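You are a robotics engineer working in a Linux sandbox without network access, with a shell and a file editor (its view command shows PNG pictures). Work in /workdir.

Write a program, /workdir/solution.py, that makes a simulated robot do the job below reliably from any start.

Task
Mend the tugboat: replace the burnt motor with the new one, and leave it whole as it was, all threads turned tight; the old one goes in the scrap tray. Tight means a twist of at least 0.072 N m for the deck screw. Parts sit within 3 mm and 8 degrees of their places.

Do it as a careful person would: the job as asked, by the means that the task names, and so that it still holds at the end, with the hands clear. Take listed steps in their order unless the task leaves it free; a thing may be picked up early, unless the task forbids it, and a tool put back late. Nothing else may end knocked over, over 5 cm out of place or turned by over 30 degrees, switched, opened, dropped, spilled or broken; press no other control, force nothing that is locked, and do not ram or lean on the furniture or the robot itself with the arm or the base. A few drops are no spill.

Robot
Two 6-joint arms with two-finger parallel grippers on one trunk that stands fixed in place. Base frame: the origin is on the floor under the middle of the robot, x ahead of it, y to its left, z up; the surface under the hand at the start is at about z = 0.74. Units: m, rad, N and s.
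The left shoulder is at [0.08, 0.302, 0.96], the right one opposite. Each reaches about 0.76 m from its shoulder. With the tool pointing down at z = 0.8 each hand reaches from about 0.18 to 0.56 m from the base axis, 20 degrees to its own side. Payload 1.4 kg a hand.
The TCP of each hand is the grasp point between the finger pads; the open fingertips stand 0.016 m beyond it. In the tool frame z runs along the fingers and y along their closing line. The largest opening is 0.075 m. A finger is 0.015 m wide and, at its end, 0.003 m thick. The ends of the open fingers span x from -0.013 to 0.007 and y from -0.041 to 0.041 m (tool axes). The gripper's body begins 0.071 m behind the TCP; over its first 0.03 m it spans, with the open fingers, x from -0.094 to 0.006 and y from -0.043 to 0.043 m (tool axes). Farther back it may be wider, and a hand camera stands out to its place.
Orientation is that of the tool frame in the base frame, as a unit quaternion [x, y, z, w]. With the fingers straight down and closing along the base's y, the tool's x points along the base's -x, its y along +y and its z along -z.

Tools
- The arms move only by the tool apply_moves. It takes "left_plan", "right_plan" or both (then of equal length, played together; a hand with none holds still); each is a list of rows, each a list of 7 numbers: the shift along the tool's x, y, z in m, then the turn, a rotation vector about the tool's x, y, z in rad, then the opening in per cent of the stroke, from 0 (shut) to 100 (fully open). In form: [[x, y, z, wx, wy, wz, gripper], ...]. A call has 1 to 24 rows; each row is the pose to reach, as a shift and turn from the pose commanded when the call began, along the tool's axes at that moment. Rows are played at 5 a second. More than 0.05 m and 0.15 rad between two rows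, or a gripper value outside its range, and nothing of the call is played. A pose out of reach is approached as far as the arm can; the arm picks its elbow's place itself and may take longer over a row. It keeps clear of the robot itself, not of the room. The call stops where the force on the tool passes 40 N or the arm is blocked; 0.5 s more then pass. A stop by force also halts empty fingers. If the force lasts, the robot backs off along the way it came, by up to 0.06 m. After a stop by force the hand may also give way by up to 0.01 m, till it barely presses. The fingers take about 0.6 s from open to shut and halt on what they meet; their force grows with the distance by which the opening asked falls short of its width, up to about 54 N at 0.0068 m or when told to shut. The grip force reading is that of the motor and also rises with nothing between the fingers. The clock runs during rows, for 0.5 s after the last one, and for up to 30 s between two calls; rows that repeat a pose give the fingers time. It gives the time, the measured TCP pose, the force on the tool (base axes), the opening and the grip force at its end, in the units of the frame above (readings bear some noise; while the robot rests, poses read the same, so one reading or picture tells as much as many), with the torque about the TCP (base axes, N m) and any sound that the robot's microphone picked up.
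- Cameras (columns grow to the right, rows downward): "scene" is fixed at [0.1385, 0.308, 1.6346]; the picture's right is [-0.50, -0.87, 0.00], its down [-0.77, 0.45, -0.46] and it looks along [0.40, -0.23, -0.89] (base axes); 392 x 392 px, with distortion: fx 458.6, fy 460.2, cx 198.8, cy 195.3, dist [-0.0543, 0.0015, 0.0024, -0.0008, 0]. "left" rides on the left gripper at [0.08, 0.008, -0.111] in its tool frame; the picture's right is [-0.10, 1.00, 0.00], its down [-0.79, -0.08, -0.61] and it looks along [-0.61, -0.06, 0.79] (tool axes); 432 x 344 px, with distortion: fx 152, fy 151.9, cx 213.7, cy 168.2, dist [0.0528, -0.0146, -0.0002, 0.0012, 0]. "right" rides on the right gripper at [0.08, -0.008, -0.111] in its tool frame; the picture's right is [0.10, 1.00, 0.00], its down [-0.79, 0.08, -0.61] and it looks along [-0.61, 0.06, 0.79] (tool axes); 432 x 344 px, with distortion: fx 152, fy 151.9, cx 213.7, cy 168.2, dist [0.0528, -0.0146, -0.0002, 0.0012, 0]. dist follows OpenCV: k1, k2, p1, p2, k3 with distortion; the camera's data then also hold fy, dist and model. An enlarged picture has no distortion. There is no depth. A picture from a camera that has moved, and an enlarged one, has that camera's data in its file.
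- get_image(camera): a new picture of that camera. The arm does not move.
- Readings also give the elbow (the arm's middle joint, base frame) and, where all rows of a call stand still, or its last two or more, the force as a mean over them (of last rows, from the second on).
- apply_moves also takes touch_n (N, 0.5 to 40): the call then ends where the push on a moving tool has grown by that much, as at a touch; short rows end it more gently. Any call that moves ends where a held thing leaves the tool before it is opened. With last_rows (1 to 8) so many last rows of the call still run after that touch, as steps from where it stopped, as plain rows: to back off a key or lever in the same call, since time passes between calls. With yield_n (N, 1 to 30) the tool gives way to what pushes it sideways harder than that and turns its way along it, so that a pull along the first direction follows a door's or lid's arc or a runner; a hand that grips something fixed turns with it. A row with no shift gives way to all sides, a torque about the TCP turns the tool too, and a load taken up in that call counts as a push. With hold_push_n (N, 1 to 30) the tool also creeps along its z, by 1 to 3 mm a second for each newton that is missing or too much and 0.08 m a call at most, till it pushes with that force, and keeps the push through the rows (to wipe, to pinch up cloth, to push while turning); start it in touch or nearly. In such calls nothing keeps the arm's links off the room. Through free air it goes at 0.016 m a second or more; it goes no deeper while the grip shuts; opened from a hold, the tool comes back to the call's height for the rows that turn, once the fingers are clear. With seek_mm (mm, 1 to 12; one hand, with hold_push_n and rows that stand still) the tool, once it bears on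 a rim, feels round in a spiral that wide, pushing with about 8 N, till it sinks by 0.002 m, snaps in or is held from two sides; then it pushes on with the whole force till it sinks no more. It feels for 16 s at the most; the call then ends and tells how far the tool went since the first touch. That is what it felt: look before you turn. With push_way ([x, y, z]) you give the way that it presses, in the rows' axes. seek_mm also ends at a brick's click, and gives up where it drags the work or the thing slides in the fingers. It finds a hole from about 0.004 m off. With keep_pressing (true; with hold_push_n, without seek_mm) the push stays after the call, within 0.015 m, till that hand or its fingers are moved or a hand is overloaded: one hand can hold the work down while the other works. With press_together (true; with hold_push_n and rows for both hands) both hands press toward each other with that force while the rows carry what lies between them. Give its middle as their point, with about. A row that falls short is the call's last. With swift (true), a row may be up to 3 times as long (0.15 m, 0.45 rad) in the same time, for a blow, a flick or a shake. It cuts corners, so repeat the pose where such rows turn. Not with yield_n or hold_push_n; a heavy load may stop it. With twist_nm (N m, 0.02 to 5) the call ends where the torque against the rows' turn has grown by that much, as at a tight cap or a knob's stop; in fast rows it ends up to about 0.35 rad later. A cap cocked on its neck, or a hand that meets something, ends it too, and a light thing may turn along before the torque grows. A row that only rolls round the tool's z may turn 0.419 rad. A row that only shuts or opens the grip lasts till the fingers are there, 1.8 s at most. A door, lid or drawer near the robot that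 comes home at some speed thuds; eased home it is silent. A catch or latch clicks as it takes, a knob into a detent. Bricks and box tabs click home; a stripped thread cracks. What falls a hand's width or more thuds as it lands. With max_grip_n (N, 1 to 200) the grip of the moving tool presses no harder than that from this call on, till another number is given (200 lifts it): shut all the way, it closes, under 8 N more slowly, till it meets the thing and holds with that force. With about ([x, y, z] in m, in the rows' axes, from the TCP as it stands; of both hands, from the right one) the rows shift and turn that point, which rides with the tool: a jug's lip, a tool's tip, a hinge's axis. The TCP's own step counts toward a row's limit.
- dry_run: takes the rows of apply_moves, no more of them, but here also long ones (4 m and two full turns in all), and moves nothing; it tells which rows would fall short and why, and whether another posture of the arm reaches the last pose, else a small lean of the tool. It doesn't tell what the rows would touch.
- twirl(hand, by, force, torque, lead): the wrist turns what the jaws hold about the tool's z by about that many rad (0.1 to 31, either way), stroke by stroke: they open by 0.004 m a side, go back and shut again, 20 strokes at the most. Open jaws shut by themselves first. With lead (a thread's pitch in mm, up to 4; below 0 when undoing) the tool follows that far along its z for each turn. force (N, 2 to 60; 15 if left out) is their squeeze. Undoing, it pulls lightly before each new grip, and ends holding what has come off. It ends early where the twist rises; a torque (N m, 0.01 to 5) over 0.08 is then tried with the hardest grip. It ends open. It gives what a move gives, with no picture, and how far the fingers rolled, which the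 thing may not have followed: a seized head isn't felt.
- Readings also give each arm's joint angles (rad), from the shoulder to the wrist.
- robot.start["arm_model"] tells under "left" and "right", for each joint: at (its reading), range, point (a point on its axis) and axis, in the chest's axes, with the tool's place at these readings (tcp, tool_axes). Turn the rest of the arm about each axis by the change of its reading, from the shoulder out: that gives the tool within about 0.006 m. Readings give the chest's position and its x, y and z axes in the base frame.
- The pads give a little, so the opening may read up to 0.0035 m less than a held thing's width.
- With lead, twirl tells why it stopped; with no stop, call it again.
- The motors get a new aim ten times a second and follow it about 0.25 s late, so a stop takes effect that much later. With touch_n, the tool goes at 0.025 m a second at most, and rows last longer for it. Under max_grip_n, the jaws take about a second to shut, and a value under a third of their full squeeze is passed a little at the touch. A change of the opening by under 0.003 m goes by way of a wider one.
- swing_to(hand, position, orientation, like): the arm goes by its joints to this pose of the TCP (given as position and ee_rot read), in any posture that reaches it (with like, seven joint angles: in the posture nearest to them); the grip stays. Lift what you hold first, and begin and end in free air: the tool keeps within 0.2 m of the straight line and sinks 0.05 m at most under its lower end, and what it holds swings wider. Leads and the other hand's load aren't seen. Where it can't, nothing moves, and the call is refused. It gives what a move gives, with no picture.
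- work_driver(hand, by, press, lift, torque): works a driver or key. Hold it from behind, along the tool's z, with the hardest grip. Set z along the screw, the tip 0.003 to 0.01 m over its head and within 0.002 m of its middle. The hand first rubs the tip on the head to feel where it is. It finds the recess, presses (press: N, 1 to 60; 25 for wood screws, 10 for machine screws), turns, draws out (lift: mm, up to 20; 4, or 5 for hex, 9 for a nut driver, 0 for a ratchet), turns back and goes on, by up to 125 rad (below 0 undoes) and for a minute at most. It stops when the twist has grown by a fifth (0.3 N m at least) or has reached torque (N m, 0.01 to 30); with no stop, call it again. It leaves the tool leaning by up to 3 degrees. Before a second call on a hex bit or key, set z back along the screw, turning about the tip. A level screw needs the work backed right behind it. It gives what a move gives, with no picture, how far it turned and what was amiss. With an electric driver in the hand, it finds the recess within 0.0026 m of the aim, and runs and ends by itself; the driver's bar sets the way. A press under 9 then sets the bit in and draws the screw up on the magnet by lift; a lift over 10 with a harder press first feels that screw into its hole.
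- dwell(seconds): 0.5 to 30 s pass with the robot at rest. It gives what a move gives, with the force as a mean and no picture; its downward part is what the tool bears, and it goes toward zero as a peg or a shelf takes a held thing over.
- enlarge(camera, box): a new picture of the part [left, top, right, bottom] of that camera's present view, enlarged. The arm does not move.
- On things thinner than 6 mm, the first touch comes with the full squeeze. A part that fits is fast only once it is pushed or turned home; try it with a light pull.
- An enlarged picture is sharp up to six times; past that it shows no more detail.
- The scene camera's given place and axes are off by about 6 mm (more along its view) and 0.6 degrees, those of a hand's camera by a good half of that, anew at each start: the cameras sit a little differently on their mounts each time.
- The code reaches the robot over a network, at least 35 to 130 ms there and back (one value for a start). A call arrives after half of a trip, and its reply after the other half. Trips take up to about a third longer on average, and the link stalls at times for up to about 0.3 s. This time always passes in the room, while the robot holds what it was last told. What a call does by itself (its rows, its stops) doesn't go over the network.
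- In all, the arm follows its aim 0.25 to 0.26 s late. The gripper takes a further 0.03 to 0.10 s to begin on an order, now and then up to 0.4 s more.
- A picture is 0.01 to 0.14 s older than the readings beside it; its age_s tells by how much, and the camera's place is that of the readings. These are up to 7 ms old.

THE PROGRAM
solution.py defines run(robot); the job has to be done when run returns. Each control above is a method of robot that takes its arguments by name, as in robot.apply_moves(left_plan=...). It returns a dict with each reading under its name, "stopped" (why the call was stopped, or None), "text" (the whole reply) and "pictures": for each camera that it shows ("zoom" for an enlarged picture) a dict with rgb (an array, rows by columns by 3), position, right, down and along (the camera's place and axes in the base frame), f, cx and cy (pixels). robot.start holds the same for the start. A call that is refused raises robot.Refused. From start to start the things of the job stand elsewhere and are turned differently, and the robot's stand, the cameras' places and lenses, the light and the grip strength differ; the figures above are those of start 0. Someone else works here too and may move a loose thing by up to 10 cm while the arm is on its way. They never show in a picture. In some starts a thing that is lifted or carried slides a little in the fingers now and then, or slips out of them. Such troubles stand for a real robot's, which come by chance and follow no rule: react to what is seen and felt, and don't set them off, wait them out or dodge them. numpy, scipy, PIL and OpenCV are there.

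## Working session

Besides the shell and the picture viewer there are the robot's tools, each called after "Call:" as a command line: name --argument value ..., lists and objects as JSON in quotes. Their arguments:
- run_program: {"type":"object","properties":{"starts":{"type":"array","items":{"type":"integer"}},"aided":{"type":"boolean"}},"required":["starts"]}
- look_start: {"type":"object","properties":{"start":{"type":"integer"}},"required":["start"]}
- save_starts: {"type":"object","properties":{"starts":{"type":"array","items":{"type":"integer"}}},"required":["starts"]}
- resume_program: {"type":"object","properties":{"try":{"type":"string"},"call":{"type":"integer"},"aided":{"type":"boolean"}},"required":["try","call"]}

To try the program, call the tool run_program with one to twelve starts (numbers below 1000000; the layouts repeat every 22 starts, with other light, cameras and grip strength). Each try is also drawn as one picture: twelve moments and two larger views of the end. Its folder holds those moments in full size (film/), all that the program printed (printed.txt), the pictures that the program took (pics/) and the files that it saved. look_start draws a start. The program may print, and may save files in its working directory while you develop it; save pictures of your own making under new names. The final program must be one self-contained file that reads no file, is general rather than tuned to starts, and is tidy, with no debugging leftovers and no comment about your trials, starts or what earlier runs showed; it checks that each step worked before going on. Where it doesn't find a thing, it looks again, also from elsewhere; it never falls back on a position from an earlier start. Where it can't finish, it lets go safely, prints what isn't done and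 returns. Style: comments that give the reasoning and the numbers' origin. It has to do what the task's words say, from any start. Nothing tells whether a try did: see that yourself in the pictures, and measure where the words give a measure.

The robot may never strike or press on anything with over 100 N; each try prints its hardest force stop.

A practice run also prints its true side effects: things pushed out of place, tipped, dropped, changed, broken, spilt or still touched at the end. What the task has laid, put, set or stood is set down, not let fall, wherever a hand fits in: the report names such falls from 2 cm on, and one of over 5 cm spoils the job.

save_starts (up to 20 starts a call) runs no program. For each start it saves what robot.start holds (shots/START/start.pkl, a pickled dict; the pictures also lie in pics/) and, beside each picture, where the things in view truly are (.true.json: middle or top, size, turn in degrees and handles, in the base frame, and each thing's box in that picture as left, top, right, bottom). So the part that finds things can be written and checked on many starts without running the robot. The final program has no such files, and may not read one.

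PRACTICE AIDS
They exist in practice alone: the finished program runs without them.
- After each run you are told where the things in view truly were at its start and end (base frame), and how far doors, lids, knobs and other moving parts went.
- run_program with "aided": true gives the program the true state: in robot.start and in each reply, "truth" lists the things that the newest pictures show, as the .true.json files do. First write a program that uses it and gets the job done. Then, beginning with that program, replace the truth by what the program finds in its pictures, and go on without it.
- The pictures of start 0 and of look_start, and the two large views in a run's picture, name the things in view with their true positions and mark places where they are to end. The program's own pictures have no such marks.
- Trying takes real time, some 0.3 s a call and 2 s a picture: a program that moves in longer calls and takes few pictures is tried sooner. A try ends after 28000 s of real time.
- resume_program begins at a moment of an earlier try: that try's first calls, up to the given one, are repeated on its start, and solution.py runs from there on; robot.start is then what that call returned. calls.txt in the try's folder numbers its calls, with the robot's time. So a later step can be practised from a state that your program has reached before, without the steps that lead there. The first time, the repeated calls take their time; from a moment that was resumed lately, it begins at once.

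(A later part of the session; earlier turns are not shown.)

```bash
cd /workdir; ls; ls dev dev/src; cat dev/build.sh; wc -l dev/src/*.py; cat dev/src/a_geometry.py dev/src/b_shapes.py
```

```text
dev
pics
runs
shots
solution.py
start0
dev:
__pycache__
a.png
build.sh
dbg.py
devrun.py
fin.pkl
hand.py
lib.py
m0.png
m1.png
models.py
mont.py
offline.py
plan_test.py
reach.py
shape.py
src
t.py
tools.py
tug.py
vis.py

dev/src:
a_geometry.py
b_shapes.py
c_vision.py
d_arm.py
e_bench.py
f_parts.py
g_job.py
#!/bin/bash
cd /workdir/dev; cat src/[a-z]_*.py > tug.py; python3 -m pyflakes tug.py 2>/dev/null; awk 'length>120{print "long line " NR}' tug.py
  111 dev/src/a_geometry.py
  177 dev/src/b_shapes.py
  207 dev/src/c_vision.py
  270 dev/src/d_arm.py
  267 dev/src/e_bench.py
  317 dev/src/f_parts.py
   99 dev/src/g_job.py
 1448 total
"""Replace the burnt motor of the toy tugboat.

The left hand does the work and the right one holds the hull down while snap fits are pulled. The screwdriver stays
where it is: upright it would need the hand some 0.2 m above the boat, where the arm does not reach that far, and the
screw heads stand proud enough for the fingers. The loosened screws stay in their holes and travel with the deck.

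Lengths are in mm. Places are given in the stand's frame: origin on the table under the middle of the boat, y towards
the stern, z up. The joint readings are several mm and degrees off, so each hand keeps measuring its true pose by
fitting the edges of the stand and the boat in its own pictures. The parts' sizes were measured in such pictures.
"""
from collections import namedtuple
from itertools import product

import cv2
import numpy as np
from scipy.interpolate import CubicSpline
from scipy.optimize import least_squares
from scipy.spatial import ConvexHull
from scipy.spatial.transform import Rotation


class Failed(Exception):
    """A step could not be done; the text says what is wrong."""


class Slipped(Failed):
    """A part has left the fingers."""


# ---------------------------------------------------------------------------------------------------------- geometry

UP = np.array([0., 0., 1.])
TIP = np.array([0., 0., 15.5])  # middle of the fingertips' ends, in the tool frame


def unit(v):
    return v / (np.linalg.norm(v, axis=-1, keepdims=True) + 1e-12)


def rot(v):
    return cv2.Rodrigues(np.asarray(v, float))[0]


def rotvec(R):
    return Rotation.from_matrix(R[:3, :3]).as_rotvec()


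def pose(p=(0, 0, 0), R=np.eye(3)):
    T = np.eye(4)
    T[:3, :3], T[:3, 3] = R, p
    return T


def level(x=0., y=0., z=0., yaw=0.):
    """Pose of an upright thing; yaw in degrees."""
    return pose((x, y, z), rot(UP * np.radians(yaw)))


def heading(T):
    """Yaw of an upright thing, in degrees."""
    return np.degrees(np.arctan2(T[1, 0], T[0, 0]))


def inv(T):
    return pose(-T[:3, :3].T @ T[:3, 3], T[:3, :3].T)


def apply(T, points):
    return np.asarray(points, float) @ T[:3, :3].T + T[:3, 3]


def raised(T, dz):
    return level(z=dz) @ T


def difference(A, B):
    """Shift and turn that take pose A to pose B, in the axes that both are given in."""
    return np.r_[B[:3, 3] - A[:3, 3], rotvec(B[:3, :3] @ A[:3, :3].T)]


def nudged(T, change):
    return pose(T[:3, 3] + change[:3], rot(change[3:]) @ T[:3, :3])


def between(A, B, step, turn=0.1):
    """Poses on the straight way from A (left out) to B, at most step mm and turn rad apart."""
    change = difference(A, B)
    n = int(np.ceil(max(1e-6, np.linalg.norm(change[:3]) / step, np.linalg.norm(change[3:]) / turn)))
    return [nudged(A, change * k / n) for k in range(1, n + 1)]


def down(yaw=0., pitch=0., roll=0.):
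    """Tool axes with the fingers down, in degrees. At yaw 0 they close along y and the camera is on the robot's side.

    Pitch leans the hand towards its camera and keeps the pads upright; roll leans it along the closing line.
    """
    yaw, pitch, roll = np.radians([yaw, pitch, roll])
    return rot(UP * yaw) @ np.diag([-1., 1., -1.]) @ rot([0, -pitch, 0]) @ rot([roll, 0, 0])


def tool_at(place, R, point=TIP):
    """The tool pose with axes R that puts a point of the tool at this place."""
    return pose(np.asarray(place, float) - R @ point, R)


def miss(A, B):
    """How far apart two poses are, in mm and degrees."""
    change = difference(A, B)
    return np.linalg.norm(change[:3]), np.degrees(np.linalg.norm(change[3:]))


# ------------------------------------------------------------------------------------------------ shapes of the parts
# An edge point is a row of 12 numbers: its place, the direction along the edge, the direction out of the part, and
# weights on red, green and blue whose sum drops from the part to what lies beside it.

WOOD, METAL, WHITE, GREY_ON_RED = (1, -.3, 0), (-.5, -.5, 1), (0, 0, 1), (-1, .5, .5)
BLUE, YELLOW, DARK, GREY_ON_GREEN = (-1, -.3, .8), (.5, .7, -1), (-.4, -.6, -.2), (1.2, -1.3, .7)


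def edge(places, along, out, colour):
    return np.hstack([np.broadcast_to(np.asarray(a, float), np.shape(places)) for a in (places, along, out, colour)])


def loop(corners, step):
    """Evenly spaced points round a closed polygon, and the direction of the side that each lies on."""
    sides = np.roll(corners, -1, 0) - corners
    ends = np.cumsum(np.linalg.norm(sides, axis=1))
    n = max(8, int(ends[-1] / step))
    s = (np.arange(n) + .5) / n * ends[-1]
    k = np.searchsorted(ends, s)
    along = unit(sides[k])
    return corners[k] + sides[k] - along * (ends[k] - s)[:, None], along


def contour(corners, colour, step=3., inward=False):
    """Edge round a level polygon, given anticlockwise."""
    places, along = loop(corners, step)
    return edge(places, along, np.cross(along, UP) * (-1 if inward else 1), colour)


def circle(x, y, z, radius, n=24):
    a = np.arange(n) * 2 * np.pi / n
    return np.c_[x + radius * np.cos(a), y + radius * np.sin(a), np.full(n, z)]


def oblong(half_x, half_y, z):
    return np.array([[half_x, -half_y, z], [half_x, half_y, z], [-half_x, half_y, z], [-half_x, -half_y, z]], float)


def rounded(half_x, half_y, z, radius):
    arcs = circle(0, 0, z, radius, 20) @ rot(UP * np.pi / 20)
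    return arcs + np.sign(arcs) * [half_x - radius, half_y - radius, 0]


def box(xs, ys, zs):
    return np.array(list(product(xs, ys, zs)), float)


def post(x, y, radius, bottom, top):
    return np.r_[circle(x, y, bottom, radius), circle(x, y, top, radius)]


def gunwale(z, offset=0.):
    """The boat's outline seen from above: the middle of its 2.4 mm wide rim, moved outward by offset."""
    y = [-88, -84.5, -75.5, -65.5, -55, -48, -40, -30, 0, 30, 55, 65.5, 70.5, 75.5, 80.5, 84.5, 86.5, 88]
    x = [0, 5.1, 11.6, 17.8, 23.5, 26, 27.6, 28.5, 29.1, 29.1, 28.8, 27.9, 26.7, 24, 19.1, 13.6, 9.1, 0]
    knots = np.c_[x + [-a for a in x[-2::-1]], y + y[-2::-1]]
    s = np.r_[0, np.cumsum(np.linalg.norm(np.diff(knots, axis=0), axis=1))]
    spline = CubicSpline(s, knots, bc_type='periodic')
    s = np.linspace(0, s[-1], 96, endpoint=False)
    return np.c_[spline(s) + offset * unit(spline(s, 1))[:, ::-1] * [1, -1], np.full(len(s), z)]


class Solid:
    """A convex piece of a part. It hides what is behind it; given a colour, its silhouette counts as an edge."""

    def __init__(self, corners, colour=None, step=1.5):
        hull = ConvexHull(corners)
        self.corners, self.planes = corners[hull.vertices], np.unique(hull.equations.round(3), axis=0)
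        self.colour, self.step = colour, step

    def crossing(self, points, eye, grow):
        """Where the lines from the points (0) to the eye (1) enter the solid, and whether they meet it at all."""
        slope = (eye - points) @ self.planes[:, :3].T + 1e-9
        s = (grow - points @ self.planes[:, :3].T - self.planes[:, 3]) / slope
        enter = np.where(slope < 0, s, -np.inf).max(1)
        return enter, enter < np.where(slope > 0, s, np.inf).min(1)

    def silhouette(self, eye):
        rays = self.corners - eye
        axes = np.linalg.svd(rays.mean(0)[None])[2]
        picture = 1000 * rays @ axes[1:].T / (rays @ axes[:1].T)
        places, along = loop(self.corners[cv2.convexHull(picture.astype('f4'), returnPoints=False)[:, 0]], self.step)
        out = unit(np.cross(along, places - eye))
        out *= np.sign(((places - self.corners.mean(0)) * out).sum(1))[:, None]
        return edge(places, along, out, self.colour)


class Shape:
    def __init__(self, edges=(), solids=()):
        self.fixed, self.solids = np.vstack([np.zeros((0, 12)), *edges]), list(solids)
        self.corners = np.vstack([self.fixed[:, :3]] + [s.corners for s in self.solids])

    def edges(self, eye):
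        found = [self.fixed]
        for solid in self.solids:
            if solid.colour:
                e = solid.silhouette(eye)
                for other in self.solids:  # where two pieces of one colour overlap, no edge shows
                    if other is not solid and other.colour == solid.colour:
                        e = e[~other.crossing(e[:, :3] + .8 * e[:, 6:9], eye, 0)[1]]
                found.append(e)
        return np.vstack(found)

    def hides(self, points, eye, grow):
        hidden = np.zeros(len(points), bool)
        for solid in self.solids:
            enter, met = solid.crossing(points, eye, grow)
            hidden |= met & (enter > 0) & (enter < 1)
        return hidden


def motor_shape(new):
    """Origin in the middle of the body, shaft along y: a 20 mm can with flats 15 mm apart, a cap and a coupling.

    The burnt motor is dark all over. The new one's round sides mirror the mat, so only its top and white ends count.
    """
    def along_y(section, *ys):
        return np.vstack([np.c_[section[:, 0], np.full(len(section), y), section[:, 1]] for y in ys])
    section = circle(0, 0, 0, 9.8, 36).clip([-10, -7.5, 0], [10, 7.5, 0])
    top, ends = contour(oblong(6.6, 10.5, 7.5) + (0, 2, 0), GREY_ON_GREEN, 1.5), WHITE if new else None
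    return Shape([top[top[:, 1] > -8]] if new else [],
                 [Solid(along_y(section, -12.5, -8.5), ends), Solid(along_y(circle(0, 0, 0, 2.5), 16, 24.5), ends, 1.),
                  Solid(along_y(section, -12.5, 12.5), None if new else (-1, -.6, 0))])


def hand_shape(gap):
    """The fingers, gap apart, and the gripper's body, in the tool frame."""
    def line(a, b, out, n, start, end):
        return edge(a + np.linspace(start, end, n)[:, None] * (b - a), unit(b - a), out, DARK)
    edges, solids = [], [Solid(box((-94, 8), (-gap / 2 - 32, gap / 2 + 32), (-110, -48)))]
    for side in (1, -1):
        back, front = (np.array(p) * [1, side, 1] + [0, side * gap / 2, 0] for p in (
            [[6, 2.8, 15.5], [6, 7.6, -11.3], [6, 12.8, -24], [6, 30, -50]],
            [[6, 0, 15.5], [-6.4, 0, 15.5], [-26.9, .5, -9], [-70, 0, -50], [6, 0, -50]]))
        edges += [line(back[0], back[1], (0, side, 0), 14, .1, .9), line(back[1], back[2], (0, side, 0), 14, .1, 1),
                  line(front[0], back[0], UP, 4, .3, .6), line(front[0], front[1], (0, -side, 0), 8, .25, .85),
                  line(front[1], front[2], (0, -side, 0), 14, .15, 1)]
        solids.append(Solid(np.r_[back[[0, 1, 3]], front]))
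    return Shape(edges, solids)


def hand_points(gap):
    """The corners of the fingers, the gripper's body, the camera and the wrist, in the tool frame."""
    fingers = [(x, side * (gap / 2 + thick * k), z) for k in (0, 1) for side in (1, -1) for x, thick, z in (
        (6, 3, 15.5), (-6, 3, 15.5), (6, 5, 3), (-16, 5, 3), (6, 8, -10), (-27, 8, -10), (6, 15, -30),
        (-38, 11, -20), (-49, 15, -30), (-60, 22, -40), (6, 30, -50), (-70, 30, -50))]
    return np.r_[fingers, box(np.linspace(-100, 12, 5), np.linspace(-50, 50, 5), (-66, -110)),
                 box((60, 80, 100), (-24, 0, 24), (-102, -135)), box((-95, 10), (-50, 50), (-170, -240))]


SCREWS = {'aft': (9, 70), 'fore': (-5, -35)}
FUNNEL = (0, 22)
STAND = Shape([contour(oblong(42, 116, 8), WOOD, 4)]
              + [contour(circle(x, y, 8.5, 3.4), METAL, 1.7) for x, y in product((-34, 34), (-109, 109))],
              [Solid(box((-42, 42), (-116, 116), (0, 8)))])
HULL_BODY = Solid(np.r_[gunwale(48, 1.2)[::3], gunwale(8)[::3] * [.9, .87, 1]])
CLOSED_HULL = Shape(solids=[HULL_BODY])
OPEN_HULL = Shape([contour(gunwale(48, -1.2), GREY_ON_RED, 4, inward=True)]
                  + [contour(circle(x, y, 48, 5.4), (0, 1, -.5), 2) for x, y in SCREWS.values()],
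                  [HULL_BODY, Solid(post(0, -12, 2.5, 48, 63))])
# The other parts have their origins on their undersides; HOME says where these lie in the hull.
DECK = Shape([contour(gunwale(12, 1.2), WHITE, 5), contour(gunwale(12, -1.2), WHITE, 5, inward=True)],
             [Solid(np.r_[gunwale(4, 1.2)[::3], gunwale(7, 1.2)[::3]]), Solid(box((-20, 20), (-50, 50), (0, 4))),
              Solid(post(*FUNNEL, 10, 7, 34)), Solid(post(*FUNNEL, 10, 34, 42), (-1, 0, 0), 2)])
WHEELHOUSE = Shape(solids=[Solid(box((-20, 20), (-27, 27), (31.5, 33)), BLUE, 2.5),
                           Solid(box((-18, 18), (-25, 25), (0, 31)))])
CLIP = Shape(solids=[Solid(box(xs, (-5, 5), zs), YELLOW)
                     for xs, zs in (((-13.4, 13.4), (15.5, 18)), ((-13.4, -10.6), (0, 16)), ((10.6, 13.4), (0, 16)))])
NEW_MOTOR, BURNT_MOTOR = motor_shape(True), motor_shape(False)
TRAY = Shape(solids=[Solid(np.r_[rounded(60.5, 50.5, 24.5, 19), rounded(50, 42, 0, 15)], (.6, -1.2, .3), 4)])
TRAY_FLOOR = oblong(48, 38, 4)
SHAPES = {'deck': DECK, 'wheelhouse': WHEELHOUSE, 'clip': CLIP, 'new motor': NEW_MOTOR, 'burnt motor': BURNT_MOTOR,
          'scrap tray': TRAY}
HOME = {'deck': level(0, 0, 44), 'wheelhouse': level(0, -22, 51), 'clip': level(0, 30, 24),
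        'new motor': level(0, 28.5, 31.5), 'burnt motor': level(0, 28.5, 31.5)}
```

```bash
cd /workdir; cat dev/src/c_vision.py dev/src/d_arm.py
```

```text
# ------------------------------------------------------------------------------------------------------------ vision

class Body:
    """A shape at a pose, with how far (3 x mm, 3 x rad, in its own axes) a fit may expect it to be from there."""

    def __init__(self, shape, T, spread=0., riders=()):
        self.shape, self.T, self.expected = shape, T.copy(), T.copy()
        self.spread = np.maximum(np.broadcast_to(spread, 6), 1e-6)
        self.riders = [(shape, np.eye(4)), *riders]  # further shapes that are fixed to this one
        self.seen = self.matched = 0

    def edges(self, eye):
        found = []
        for shape, T in self.riders:
            e = shape.edges(apply(inv(self.T @ T), eye))
            found.append(np.c_[apply(T, e[:, :3]), e[:, 3:6] @ T[:3, :3].T, e[:, 6:9] @ T[:3, :3].T, e[:, 9:]])
        return np.vstack(found)

    def hides(self, points, eye, grow):
        back = [(shape, inv(self.T @ T)) for shape, T in self.riders]
        return np.any([shape.hides(apply(T, points), apply(T, eye), grow) for shape, T in back], axis=0)

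    @property
    def share(self):
        """The share of its edge points in view that the last fit laid on colour steps."""
        return self.matched / max(self.seen, 20)


class View:
    """An undistorted picture, its camera's pose, and the bodies that may hide parts of what is fitted in it."""
    PAD = 160  # px; room for the widest slide, turn and zoom together

    def __init__(self, picture, camera, screens=()):
        self.rgb, self.f, self.centre = picture['rgb'], picture['f'], np.array([picture['cx'], picture['cy']])
        self.smooth = cv2.GaussianBlur(self.rgb.astype('f4'), (0, 0), .8)
        self.camera, self.screens, self.maps = camera.copy(), list(screens), {}

    def pixels(self, points):
        c = apply(inv(self.camera), points)
        return self.centre + self.f * c[..., :2] / np.maximum(c[..., 2:], 1)

    def rays(self, pixels):
        return unit(np.insert((np.asarray(pixels, float) - self.centre) / self.f, 2, 1, -1) @ self.camera[:3, :3].T)

    def on_level(self, pixels, z):
        rays = self.rays(pixels)
        return self.camera[:3, 3] + rays * (z - self.camera[2, 3]) / rays[..., 2:]

    def shows(self, points, bodies=(), grow=-.7):
        u = self.pixels(points)
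        shown = (u > 2).all(1) & (u < np.array(self.rgb.shape[1::-1]) - 3).all(1)
        for body in (*bodies, *self.screens):
            shown[shown] = ~body.hides(points[shown], self.camera[:3, 3], grow if body in bodies else max(grow, 1.))
        return shown

    def sample(self, pixels):
        return cv2.remap(self.smooth, pixels.astype('f4'), None, cv2.INTER_LINEAR, borderMode=cv2.BORDER_REPLICATE)

    def outline(self, body, bodies):
        """A body's visible edge points (in its own frame), with their pixels, outward normals and colour weights."""
        e = body.edges(self.camera[:3, 3])
        e = e[self.shows(apply(body.T, e[:, :3]), bodies)]
        u, along, out = (self.pixels(apply(body.T, e[:, :3] + .1 * d)) for d in (0, e[:, 3:6], e[:, 6:9]))
        normal = unit(along - u)[:, ::-1] * [-1, 1]
        return e[:, :3], u, normal * np.where((normal * (out - u)).sum(1) < 0, -1, 1)[:, None], e[:, 9:]

    def matches(self, body, bodies, span):
        """For each edge point the pixel of the nearest clear colour step, and a weight (0 if there is none)."""
        points, u, normal, colour = self.outline(body, bodies)
        if not len(u):
            return points, u, normal, np.zeros(0)
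        across = u[:, None] + np.arange(-span - 3, span + 4)[:, None] * normal[:, None]
        profile = np.mean([self.sample(across + a * normal[:, None, ::-1] * [-1, 1]) for a in (-1, 0, 1)], axis=0)
        f = (profile * colour[:, None]).sum(2)
        step = (f[:, :-4] + 2 * f[:, 1:-3] - 2 * f[:, 3:-1] - f[:, 4:]) / 3
        step /= 60 + .5 * np.percentile(profile.max(2), 75, axis=1)[:, None]  # alike in dim and in bright light
        s, mid, i = np.arange(-span, span + 1), step[:, 1:-1], np.arange(len(u))
        peaks = (mid >= step[:, :-2]) & (mid > step[:, 2:]) & (mid > .05)  # weaker steps are grain or soft shadows
        merit = np.where(peaks, np.sqrt(np.abs(mid)) * np.exp(-.5 * (s / (.8 * span)) ** 2), 0)
        k = merit.argmax(1)
        a, b, c = step[i, k], step[i, k + 1], step[i, k + 2]
        offset = s[k] + np.clip(.5 * (a - c) / np.minimum(a - 2 * b + c, -1e-9), -.5, .5)
        return points, u + normal * offset[:, None], normal, np.where(merit[i, k] > 0, np.clip(b / .15, 0, 1), 0)

    def step_map(self, colour, sector, stride):
        """The picture's steps in one colour and one of 16 directions, widened to the stride and padded for sliding."""
        key = (*colour, sector, stride)
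        if key not in self.maps:
            f, angle = (self.smooth @ colour).astype('f4'), sector * np.pi / 8
            step = -(np.cos(angle) * cv2.Sobel(f, -1, 1, 0) + np.sin(angle) * cv2.Sobel(f, -1, 0, 1)) / 3
            step = (step / (60 + .5 * cv2.blur(self.smooth.max(2), (9, 9))) - .02).clip(0, .15).astype('f4')
            step = cv2.GaussianBlur(cv2.dilate(step, np.ones((stride | 1, stride | 1), 'u1')), (0, 0), .5 + stride / 3)
            self.maps[key] = np.pad(step, self.PAD)
        return self.maps[key]

    def slide(self, bodies, reach, turns=(0,), zooms=(0,)):
        """Slide (by up to reach px), turn and scale the bodies' edges to where most of them lie on colour steps.

        Returns the score, the edge points, their best pixels and the scale.
        """
        found = [self.outline(body, bodies) for body in bodies]
        points = np.vstack([apply(body.T, f[0]) for body, f in zip(bodies, found)])
        u, normal, colour = (np.vstack([f[k] for f in found]) for k in (1, 2, 3))
        best = (0, points, u, 1)
        if len(u) < 10:
            return best
        stride = int(np.clip(reach / 12, 2, 5))
        reach, arm = int(min(reach, 80) / stride) * stride, u - u.mean(0)
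        sectors = np.round(np.arctan2(normal[:, 1], normal[:, 0]) * 8 / np.pi).astype(int) % 16
        maps = [self.step_map(c, sector, stride) for c, sector in zip(colour, sectors)]
        for turn, zoom in product(turns, zooms):
            moved = u + zoom * arm + np.radians(turn) * arm[:, ::-1] * [-1, 1]
            score = sum(m[y - reach:y + reach + 1:stride, x - reach:x + reach + 1:stride]
                        for m, (x, y) in zip(maps, np.round(moved).astype(int) + self.PAD)) / len(u)
            if score.max() > best[0]:
                shift = np.array(np.unravel_index(score.argmax(), score.shape))[::-1] * stride - reach
                best = (score.max(), points, moved + shift, 1 + zoom)
        return best

    def swing_camera(self, bodies, reach, **search):
        """Rough alignment that puts the error down to the camera."""
        score, points, pixels, scale = self.slide(bodies, reach, **search)
        if score:
            self.camera[:3, 3] += (self.camera[:3, 3] - points.mean(0)) * (1 / scale - 1)
            turn = Rotation.align_vectors(unit(points - self.camera[:3, 3]), self.rays(pixels))[0]
            self.camera[:3, :3] = turn.as_matrix() @ self.camera[:3, :3]

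    def place_body(self, body, reach, yaws=(0,)):
        """Rough alignment that moves a body over the table, by up to reach mm, and turns it by one of the yaws."""
        start, best = body.T, (0, body.T)
        reach *= self.f / np.linalg.norm(start[:3, 3] - self.camera[:3, 3])
        for yaw in yaws:
            body.T = start @ level(yaw=yaw)
            score, points, pixels, _ = self.slide([body], reach)
            if score > best[0]:
                best = (score, pose((self.on_level(pixels, points[:, 2:]) - points).mean(0)) @ body.T)
        body.T = body.expected = best[1]

    def fit(self, bodies, prior=None, pivot=None, expected=None, spans=(8, 5, 3, 2, 2)):
        """Move the bodies and the camera until the edges lie on the picture's colour steps (robust Gauss-Newton).

        The camera is taken to be off from the expected pose by a shift of the pivot and a turn about it, with the
        covariance prior; without one it is held. Returns that shift and turn, and their covariance after the fit.
        """
        prior = np.eye(6) * 1e-12 if prior is None else prior
        expected = self.camera if expected is None else expected
        mount = pose(expected[:3, 3] if pivot is None else pivot)
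        lever = inv(mount) @ expected
        change = difference(mount, self.camera @ inv(lever))
        scale = np.concatenate([np.sqrt(np.diag(prior))] + [body.spread for body in bodies])
        stiffness = np.diag(1 / scale ** 2)
        stiffness[:6, :6] = np.linalg.inv(prior)
        for span in spans:
            found = [self.matches(body, bodies, span) for body in bodies]
            for tolerance in np.maximum(1.2, span * np.array([1, .7, .5, .4])):
                offsets = [difference(np.eye(4), inv(body.expected) @ body.T) for body in bodies]
                H, pull = stiffness.copy(), -stiffness @ np.concatenate([change] + offsets)
                for k, (body, (local, goal, normal, weight)) in enumerate(zip(bodies, found), 1):
                    points = apply(body.T, local)
                    c = apply(inv(self.camera), points)
                    error = ((goal - self.pixels(points)) * normal).sum(1)
                    slope = np.c_[normal, -(normal * c[:, :2]).sum(1) / c[:, 2]] * self.f / c[:, 2:]
                    slope = slope @ self.camera[:3, :3].T
                    own = slope @ body.T[:3, :3]
                    J = np.zeros((len(points), len(scale)))
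                    J[:, :6] = -np.c_[slope, np.cross(points - mount[:3, 3] - change[:3], slope)]
                    J[:, 6 * k:6 * k + 6] = np.c_[own, np.cross(local, own)]
                    # Neighbouring points err alike, so each counts as good to 2 px only.
                    w = weight * np.clip(1 - (error / tolerance) ** 2, 0, 1) ** 2 / 2 ** 2
                    H += J.T @ (J * w[:, None])
                    pull += J.T @ (w * error)
                    body.seen, body.matched = len(points), int(((weight > 0) & (np.abs(error) < 1.5)).sum())
                covariance = np.linalg.inv(H * np.outer(scale, scale)) * np.outer(scale, scale)
                move = (covariance @ pull).reshape(-1, 6)
                change = change + move[0]
                self.camera = nudged(mount, change) @ lever
                for body, m in zip(bodies, move[1:]):
                    body.T = body.T @ nudged(np.eye(4), m)
        return change, covariance[:6, :6]


def camera_pose(picture):
    u, _, vt = np.linalg.svd(np.c_[picture['right'], picture['down'], picture['along']])
    return pose(1000 * np.array(picture['position']), u @ vt)


class Lens:
    def __init__(self, link, name):
        picture = link.robot.start['pictures'][name]
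        self.link, self.name, self.pose = link, name, camera_pose(picture)
        self.f, self.centre = picture['f'], np.array([picture['cx'], picture['cy']])
        self.size, self.checked = np.array(picture['rgb'].shape[1::-1], float), False

    def shoot(self, camera, points=None, margin=0., screens=()):
        """An enlarged picture that just holds the points and margin mm round them (without points: all there is)."""
        half, middle = self.size / 2, self.size / 2
        if points is not None:
            c = apply(inv(camera), np.atleast_2d(points))
            depth = np.maximum(c[:, 2:], 30)
            u, pad = self.centre + self.f * c[:, :2] / depth, self.f * margin / depth
            low, high = (u - pad).min(0).clip(0, self.size), (u + pad).max(0).clip(0, self.size)
            half = half * np.clip(((high - low) / self.size).max(), 1 / 6, 1)  # sharp up to six times
            middle = np.clip((low + high) / 2, half, self.size - half)
        reply = self.link.call('enlarge', camera=self.name, box=np.r_[middle - half, middle + half].tolist())
        return View(reply['pictures']['zoom'], camera, screens)


# -------------------------------------------------------------------------------------------------------------- arms

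class Link:
    """The robot, its newest readings, and the stand's pose in its base frame."""

    def __init__(self, robot):
        self.robot, self.reading = robot, robot.start
        self.stand = level(480, 100, 740)  # the middle of the table before the robot, until the stand is found

    def call(self, name, **arguments):
        reply = getattr(self.robot, name)(**arguments)
        if 'left_position' in reply:
            self.reading = reply
        return reply


class Chain:
    """An arm's kinematics in the base frame. Of the seven joints listed, the third is a dummy."""
    USED = [0, 1, 3, 4, 5, 6]

    def __init__(self, model, chest):
        self.zero, self.range = np.array(model['at'])[self.USED], np.array(model['range'])[self.USED]
        self.range[2, 0] = .3  # short of a straight elbow, where the arm could not move in and out
        self.points = apply(chest, 1000 * np.array(model['point'])[self.USED])
        self.axes = unit(np.array(model['axis'])[self.USED]) @ chest[:3, :3].T
        axes = Rotation.from_matrix(np.array(model['tool_axes']).T).as_matrix()
        self.tool = chest @ pose(1000 * np.array(model['tcp']), axes)

    def forward(self, q):
        """The tool's pose and its change per radian of each joint."""
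        R, p, points, axes = np.eye(3), np.zeros(3), [], []
        for point, axis, angle in zip(self.points, self.axes, q - self.zero):
            points.append(R @ point + p)
            axes.append(R @ axis)
            R = R @ rot(axis * angle)
            p = points[-1] - R @ point
        T = pose(p, R) @ self.tool
        return T, np.r_[np.cross(axes, T[:3, 3] - points).T, np.transpose(axes)]

    def solve(self, T, q=None):
        """Joint angles for a tool pose, or None if the arm is too short."""
        if q is None:  # elbow up, the shoulder turned to the wrist, and the last joint making up the yaw
            wrist = apply(T, (-44, 0, -170)) - self.points[0]
            swing = -np.arctan2(wrist[1], wrist[0])
            q = np.array([swing, .7, 1.3, 1, 1.57, np.radians(heading(T @ np.diag([-1, 1, -1, 1]))) + swing])
        weight = np.array([.005, .005, .005, 1, 1, 1])
        for _ in range(20):
            F, J = self.forward(q)
            error, J = difference(F, T) * weight, J * weight[:, None]
            if np.abs(error).max() < 3e-4:
                return (q + np.pi) % (2 * np.pi) - np.pi
            step = np.linalg.solve(J.T @ J + 2e-4 * np.eye(6), J.T @ error)
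            q = q + step * min(1, .6 / np.abs(step).max())
            q[2] = max(q[2], .25)
        return None

    def margin(self, q):
        """How far the nearest joint is from its end, in rad."""
        return -1. if q is None else min((q - self.range[:, 0]).min(), (self.range[:, 1] - q).min())


class Arm:
    """One arm with its camera. It takes true tool poses in the stand's frame and makes up for the arm's errors."""
    # Friction keeps each joint this far behind its command (rad), measured on slow moves in free air.
    LAG = np.array([2, 6, 4.5, 10, 11, 11]) * 1e-3
    STIFFNESS = np.array([320, 380, 350, 20, 20, 10])  # N m/rad, measured by pressing on the table
    # What the readings may be off by: the stand's pose (3 x mm, 3 x rad), each joint's zero, and the play of each
    # joint, which changes sides with its motion (rad).
    DOUBT = np.r_[10, 10, 6, .003, .003, .02, .012, .012, .015, .025, .025, .03, .003, .002, .002, .003, .003, .005]
    DRIFT = np.array([2, 1.5, 1.5, 2, 2.5, 3]) * 1e-3  # what that leaves unexplained from one look to the next

    def __init__(self, link, name):
        self.link, self.name, self.lens = link, name, Lens(link, name)
        start = link.robot.start
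        axes = Rotation.from_matrix(np.array(start['chest axes']).T).as_matrix()
        self.chain = Chain(start['arm_model'][name], pose(1000 * np.array(start['chest position']), axes))
        self.eye = inv(self.read) @ self.lens.pose
        self.errors, self.doubt, self.looked_at = np.zeros(18), np.diag(self.DOUBT ** 2), self.q
        self.command, self.planned, self.sides, self.lost = self.read, self.q, np.zeros(6), False
        self.aim, self.opening, self.trim = self.true, 75., np.zeros(3)
        self.load, self.grip = None, None  # the part in the hand (name, pose in the tool frame), and how it is held

    def value(self, key):
        return self.link.reading[f'{self.name}_{key}']

    @property
    def read(self):
        return pose(1000 * np.array(self.value('position')), Rotation.from_quat(self.value('ee_rot')).as_matrix())

    @property
    def q(self):
        return np.array(self.value('joint angles'))[Chain.USED]

    @property
    def gap(self):
        return 1000 * self.value('finger_gap')

    @property
    def true(self):
        return inv(self.link.stand) @ nudged(self.read, self.effect(self.q) @ self.errors)

    @property
    def astray(self):
        """The way from the fingertips to where they were sent."""
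        return apply(self.aim, TIP) - apply(self.true, TIP)

    @property
    def unsure(self):
        """By how many mm the tool's place is in doubt."""
        H = self.effect(self.q)[:3]
        return np.sqrt(np.trace(H @ self.doubt @ H.T))

    def effect(self, q):
        """How each of the errors shifts and turns the tool, in the base frame."""
        T, J = self.chain.forward(q)
        shift = np.eye(6)
        shift[:3, 3:] = np.cross(np.eye(3), T[:3, 3] - self.link.stand[:3, 3]).T
        return np.c_[shift, J, J * self.sides]

    def joints(self, T, q=None):
        """The joint readings at which the tool is truly at T (None if it can't be), and the pose read there."""
        T = read = self.link.stand @ T
        near = self.q if q is None else q
        for _ in range(1 if q is not None else 2):
            read = nudged(T, -self.effect(near) @ self.errors)
            q = self.chain.solve(read, q)
            if q is None:
                break
            near = q
        return q, read

    def margin(self, *poses):
        """The least joint margin over these poses; none where the wrist would come close to the robot's trunk."""
        worst = 9.
        for T in poses:
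            wrist = apply(self.link.stand @ T, (-44, 0, -200))
            worst = min(worst, self.chain.margin(self.joints(T)[0]) if wrist[0] > 170 else -1)
            if worst < 0:
                break
        return worst

    def pose_at(self, q):
        return inv(self.link.stand) @ nudged(self.chain.forward(q)[0], self.effect(q) @ self.errors)

    def follow(self, poses, push=0., free=True, lead=.8, **options):
        """Move through the poses, one a row. Returns the replies' texts.

        Each joint is commanded ahead by lead times its lag, and by as much as it yields when the fingertips press
        down with push N (one number, or one for each pose). A free move ends in the air, so what it misses by tells
        how far the robot's command is from the one kept here.
        """
        rows, size = [], 2.5 if options.get('swift') else 1
        for T, force in zip(poses, np.broadcast_to(push, len(poses))):
            q, read = self.joints(T, self.planned)
            if self.chain.margin(q) < 0:
                raise Failed(f'the {self.name} arm does not reach')
            self.sides = np.clip(self.sides + 4 * (q - self.planned) / self.LAG, -1, 1)
            self.planned, self.aim, J = q, T, self.chain.forward(q)[1]
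            torques = J.T @ np.r_[-UP, np.cross(read[:3, :3] @ TIP, -UP)] * force / 1000
            command = pose(self.trim) @ nudged(read, J @ (lead * self.sides * self.LAG + torques / self.STIFFNESS))
            rows += between(rows[-1] if rows else self.command, command, 48 * size, .147 * size)  # a row's limits
        text = ''
        for k in range(0, len(rows), 24):
            steps = [inv(self.command) @ T for T in rows[k:k + 24]]
            plan = [[*(T[:3, 3] / 1000).tolist(), *rotvec(T).tolist(), self.opening / .75] for T in steps]
            reply = self.link.call('apply_moves', **{self.name + '_plan': plan}, **options)
            text += reply['text'] + '\n'
            if reply['stopped'] or 'out of reach' in reply['text']:
                self.command, self.planned, self.aim, self.lost = self.read, self.q, self.true, True
                return text + 'cut short'
            self.command = rows[k:k + 24][-1]
        if free and not np.any(push):
            self.command = nudged(self.command, (.9 if self.lost else .2) * difference(read, self.read))
            self.lost = False
        return text

    def press(self, force, start=0.):
        """Press down (below 0: pull up) with about this force in N, from the height at which the tool now is."""
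        T = raised(self.aim, -self.astray[2])
        forces = np.linspace(start, force, 2 + int(abs(force - start) / 3))[1:]
        return self.follow([T] * len(forces), forces, free=False, lead=0)

    def move(self, T, step=20., **options):
        return self.follow(between(self.aim, T, step) + [T], **options)

    def creep(self, T, step=3.):
        """Go on to T, making up for most of what the last move missed by (part of that is chance, some 0.5 mm)."""
        self.trim = np.clip(self.trim + .7 * self.link.stand[:3, :3] @ self.astray, -4, 4)
        return self.move(T, step, free=False)

    def jaws(self, opening, force=None):
        """Set the opening in mm. The command stays as it is, so the hand goes on pressing if it was."""
        self.opening = float(opening)
        plan = [[0, 0, 0, 0, 0, 0, self.opening / .75]] * (3 if force else 2)
        limit = {'max_grip_n': force} if force else {}
        return self.link.call('apply_moves', **{self.name + '_plan': plan}, **limit)['text']

    def screens(self):
        """The hand and its load, as things that stand in the way of a camera."""
        load = [(SHAPES[self.load[0]], self.load[1])] if self.load else []
        return [Body(hand_shape(self.gap), self.true, riders=load)]

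    def limbs(self):
        """Upper arm, forearm, wrist and camera stalk as thick beams."""
        shoulder, elbow = apply(inv(self.link.stand), [self.chain.points[1], 1000 * np.array(self.value('elbow'))])
        wrist, palm, camera = apply(self.true, [(-30, 0, -240), (-44, 0, -120), (70, 0, -120)])
        beams = ((shoulder, elbow, 50), (elbow, wrist, 55), (wrist, palm, 60), (palm, camera, 40))
        return Body(Shape(solids=[Solid(np.vstack([end + box(*[(-r, r)] * 3) for end in ends])) for *ends, r in beams]),
                    np.eye(4))

    def outline(self):
        """Points on the hand and its load that would touch something first, in the tool frame."""
        if self.load:
            return np.r_[hand_points(self.gap), apply(self.load[1], SHAPES[self.load[0]].corners)]
        return hand_points(self.opening)

    def shoot(self, points=None, margin=0., screens=()):
        return self.lens.shoot(self.true @ self.eye, points, margin, [*self.screens(), *screens])

    def calibrate(self):
        """Find where the camera really sits on the hand, from how it sees the fingers at two openings."""
        shots = []
        for opening in (25, 75):
            self.jaws(opening, 200)
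            fingers = Body(Shape([hand_shape((self.gap + opening) / 2).fixed]), np.eye(4))
            shots.append((self.lens.shoot(self.eye, box((-25, 6), (-50, 50), (-24, 16)), 4), fingers))
        view, fingers = shots[0]
        view.swing_camera([fingers], 16)
        # The camera's tilt is known better than its place, so the shift found is put down to the place.
        place = TIP + self.eye[:3, :3] @ view.camera[:3, :3].T @ (view.camera[:3, 3] - TIP)
        change = np.r_[place - self.eye[:3, 3], 0, 0, 0]

        def misfit(change):
            errors = [change / [2, 2, 2, .004, .004, .004]]
            for (view, _), (points, goal, normal, weight) in zip(shots, found):
                view.camera = nudged(self.eye, change)
                errors.append(((goal - view.pixels(points)) * normal).sum(1)[weight > 0])
            return np.concatenate(errors)
        for span in (8, 4, 3):
            for view, _ in shots:
                view.camera = nudged(self.eye, change)
            found = [view.matches(fingers, [], span) for view, fingers in shots]
            change = least_squares(misfit, change, loss='cauchy', f_scale=.6, x_scale=[1, 1, 1] + [1e-3] * 3).x
        self.eye = nudged(self.eye, change)

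    def learn(self, view, bodies):
        """Fit a view of this hand's camera and update the errors by it (a Kalman step). False if it fits badly."""
        q, doubt = self.q, self.doubt.copy()
        doubt[6:12, 6:12] += np.diag(self.DRIFT ** 2 + (.008 * (q - self.looked_at)) ** 2)
        H = np.kron(np.eye(2), self.link.stand[:3, :3].T) @ self.effect(q)
        prior, expected, starts = H @ doubt @ H.T, self.true @ self.eye, [body.T for body in bodies]
        for wide in ((True,) if self.unsure > 6 else (False, True)):
            view.camera = expected.copy()
            for body, T in zip(bodies, starts):
                body.T = T
            if wide:
                view.swing_camera(bodies, min(60, .16 * view.f), turns=range(-6, 7, 2), zooms=np.linspace(-.08, .08, 5))
            else:
                view.swing_camera(bodies, 10)
            change, left = view.fit(bodies, prior, self.true[:3, 3], expected)
            if sum(b.matched for b in bodies) > max(40, .55 * sum(b.seen for b in bodies)):
                gain = doubt @ H.T @ np.linalg.inv(prior)
                self.errors = self.errors + gain @ change
                self.doubt, self.looked_at = doubt - gain @ (prior - left) @ gain.T, q
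                self.aim = self.aim @ inv(expected @ inv(self.eye)) @ self.true
                return True
        view.camera = expected
        return False
```

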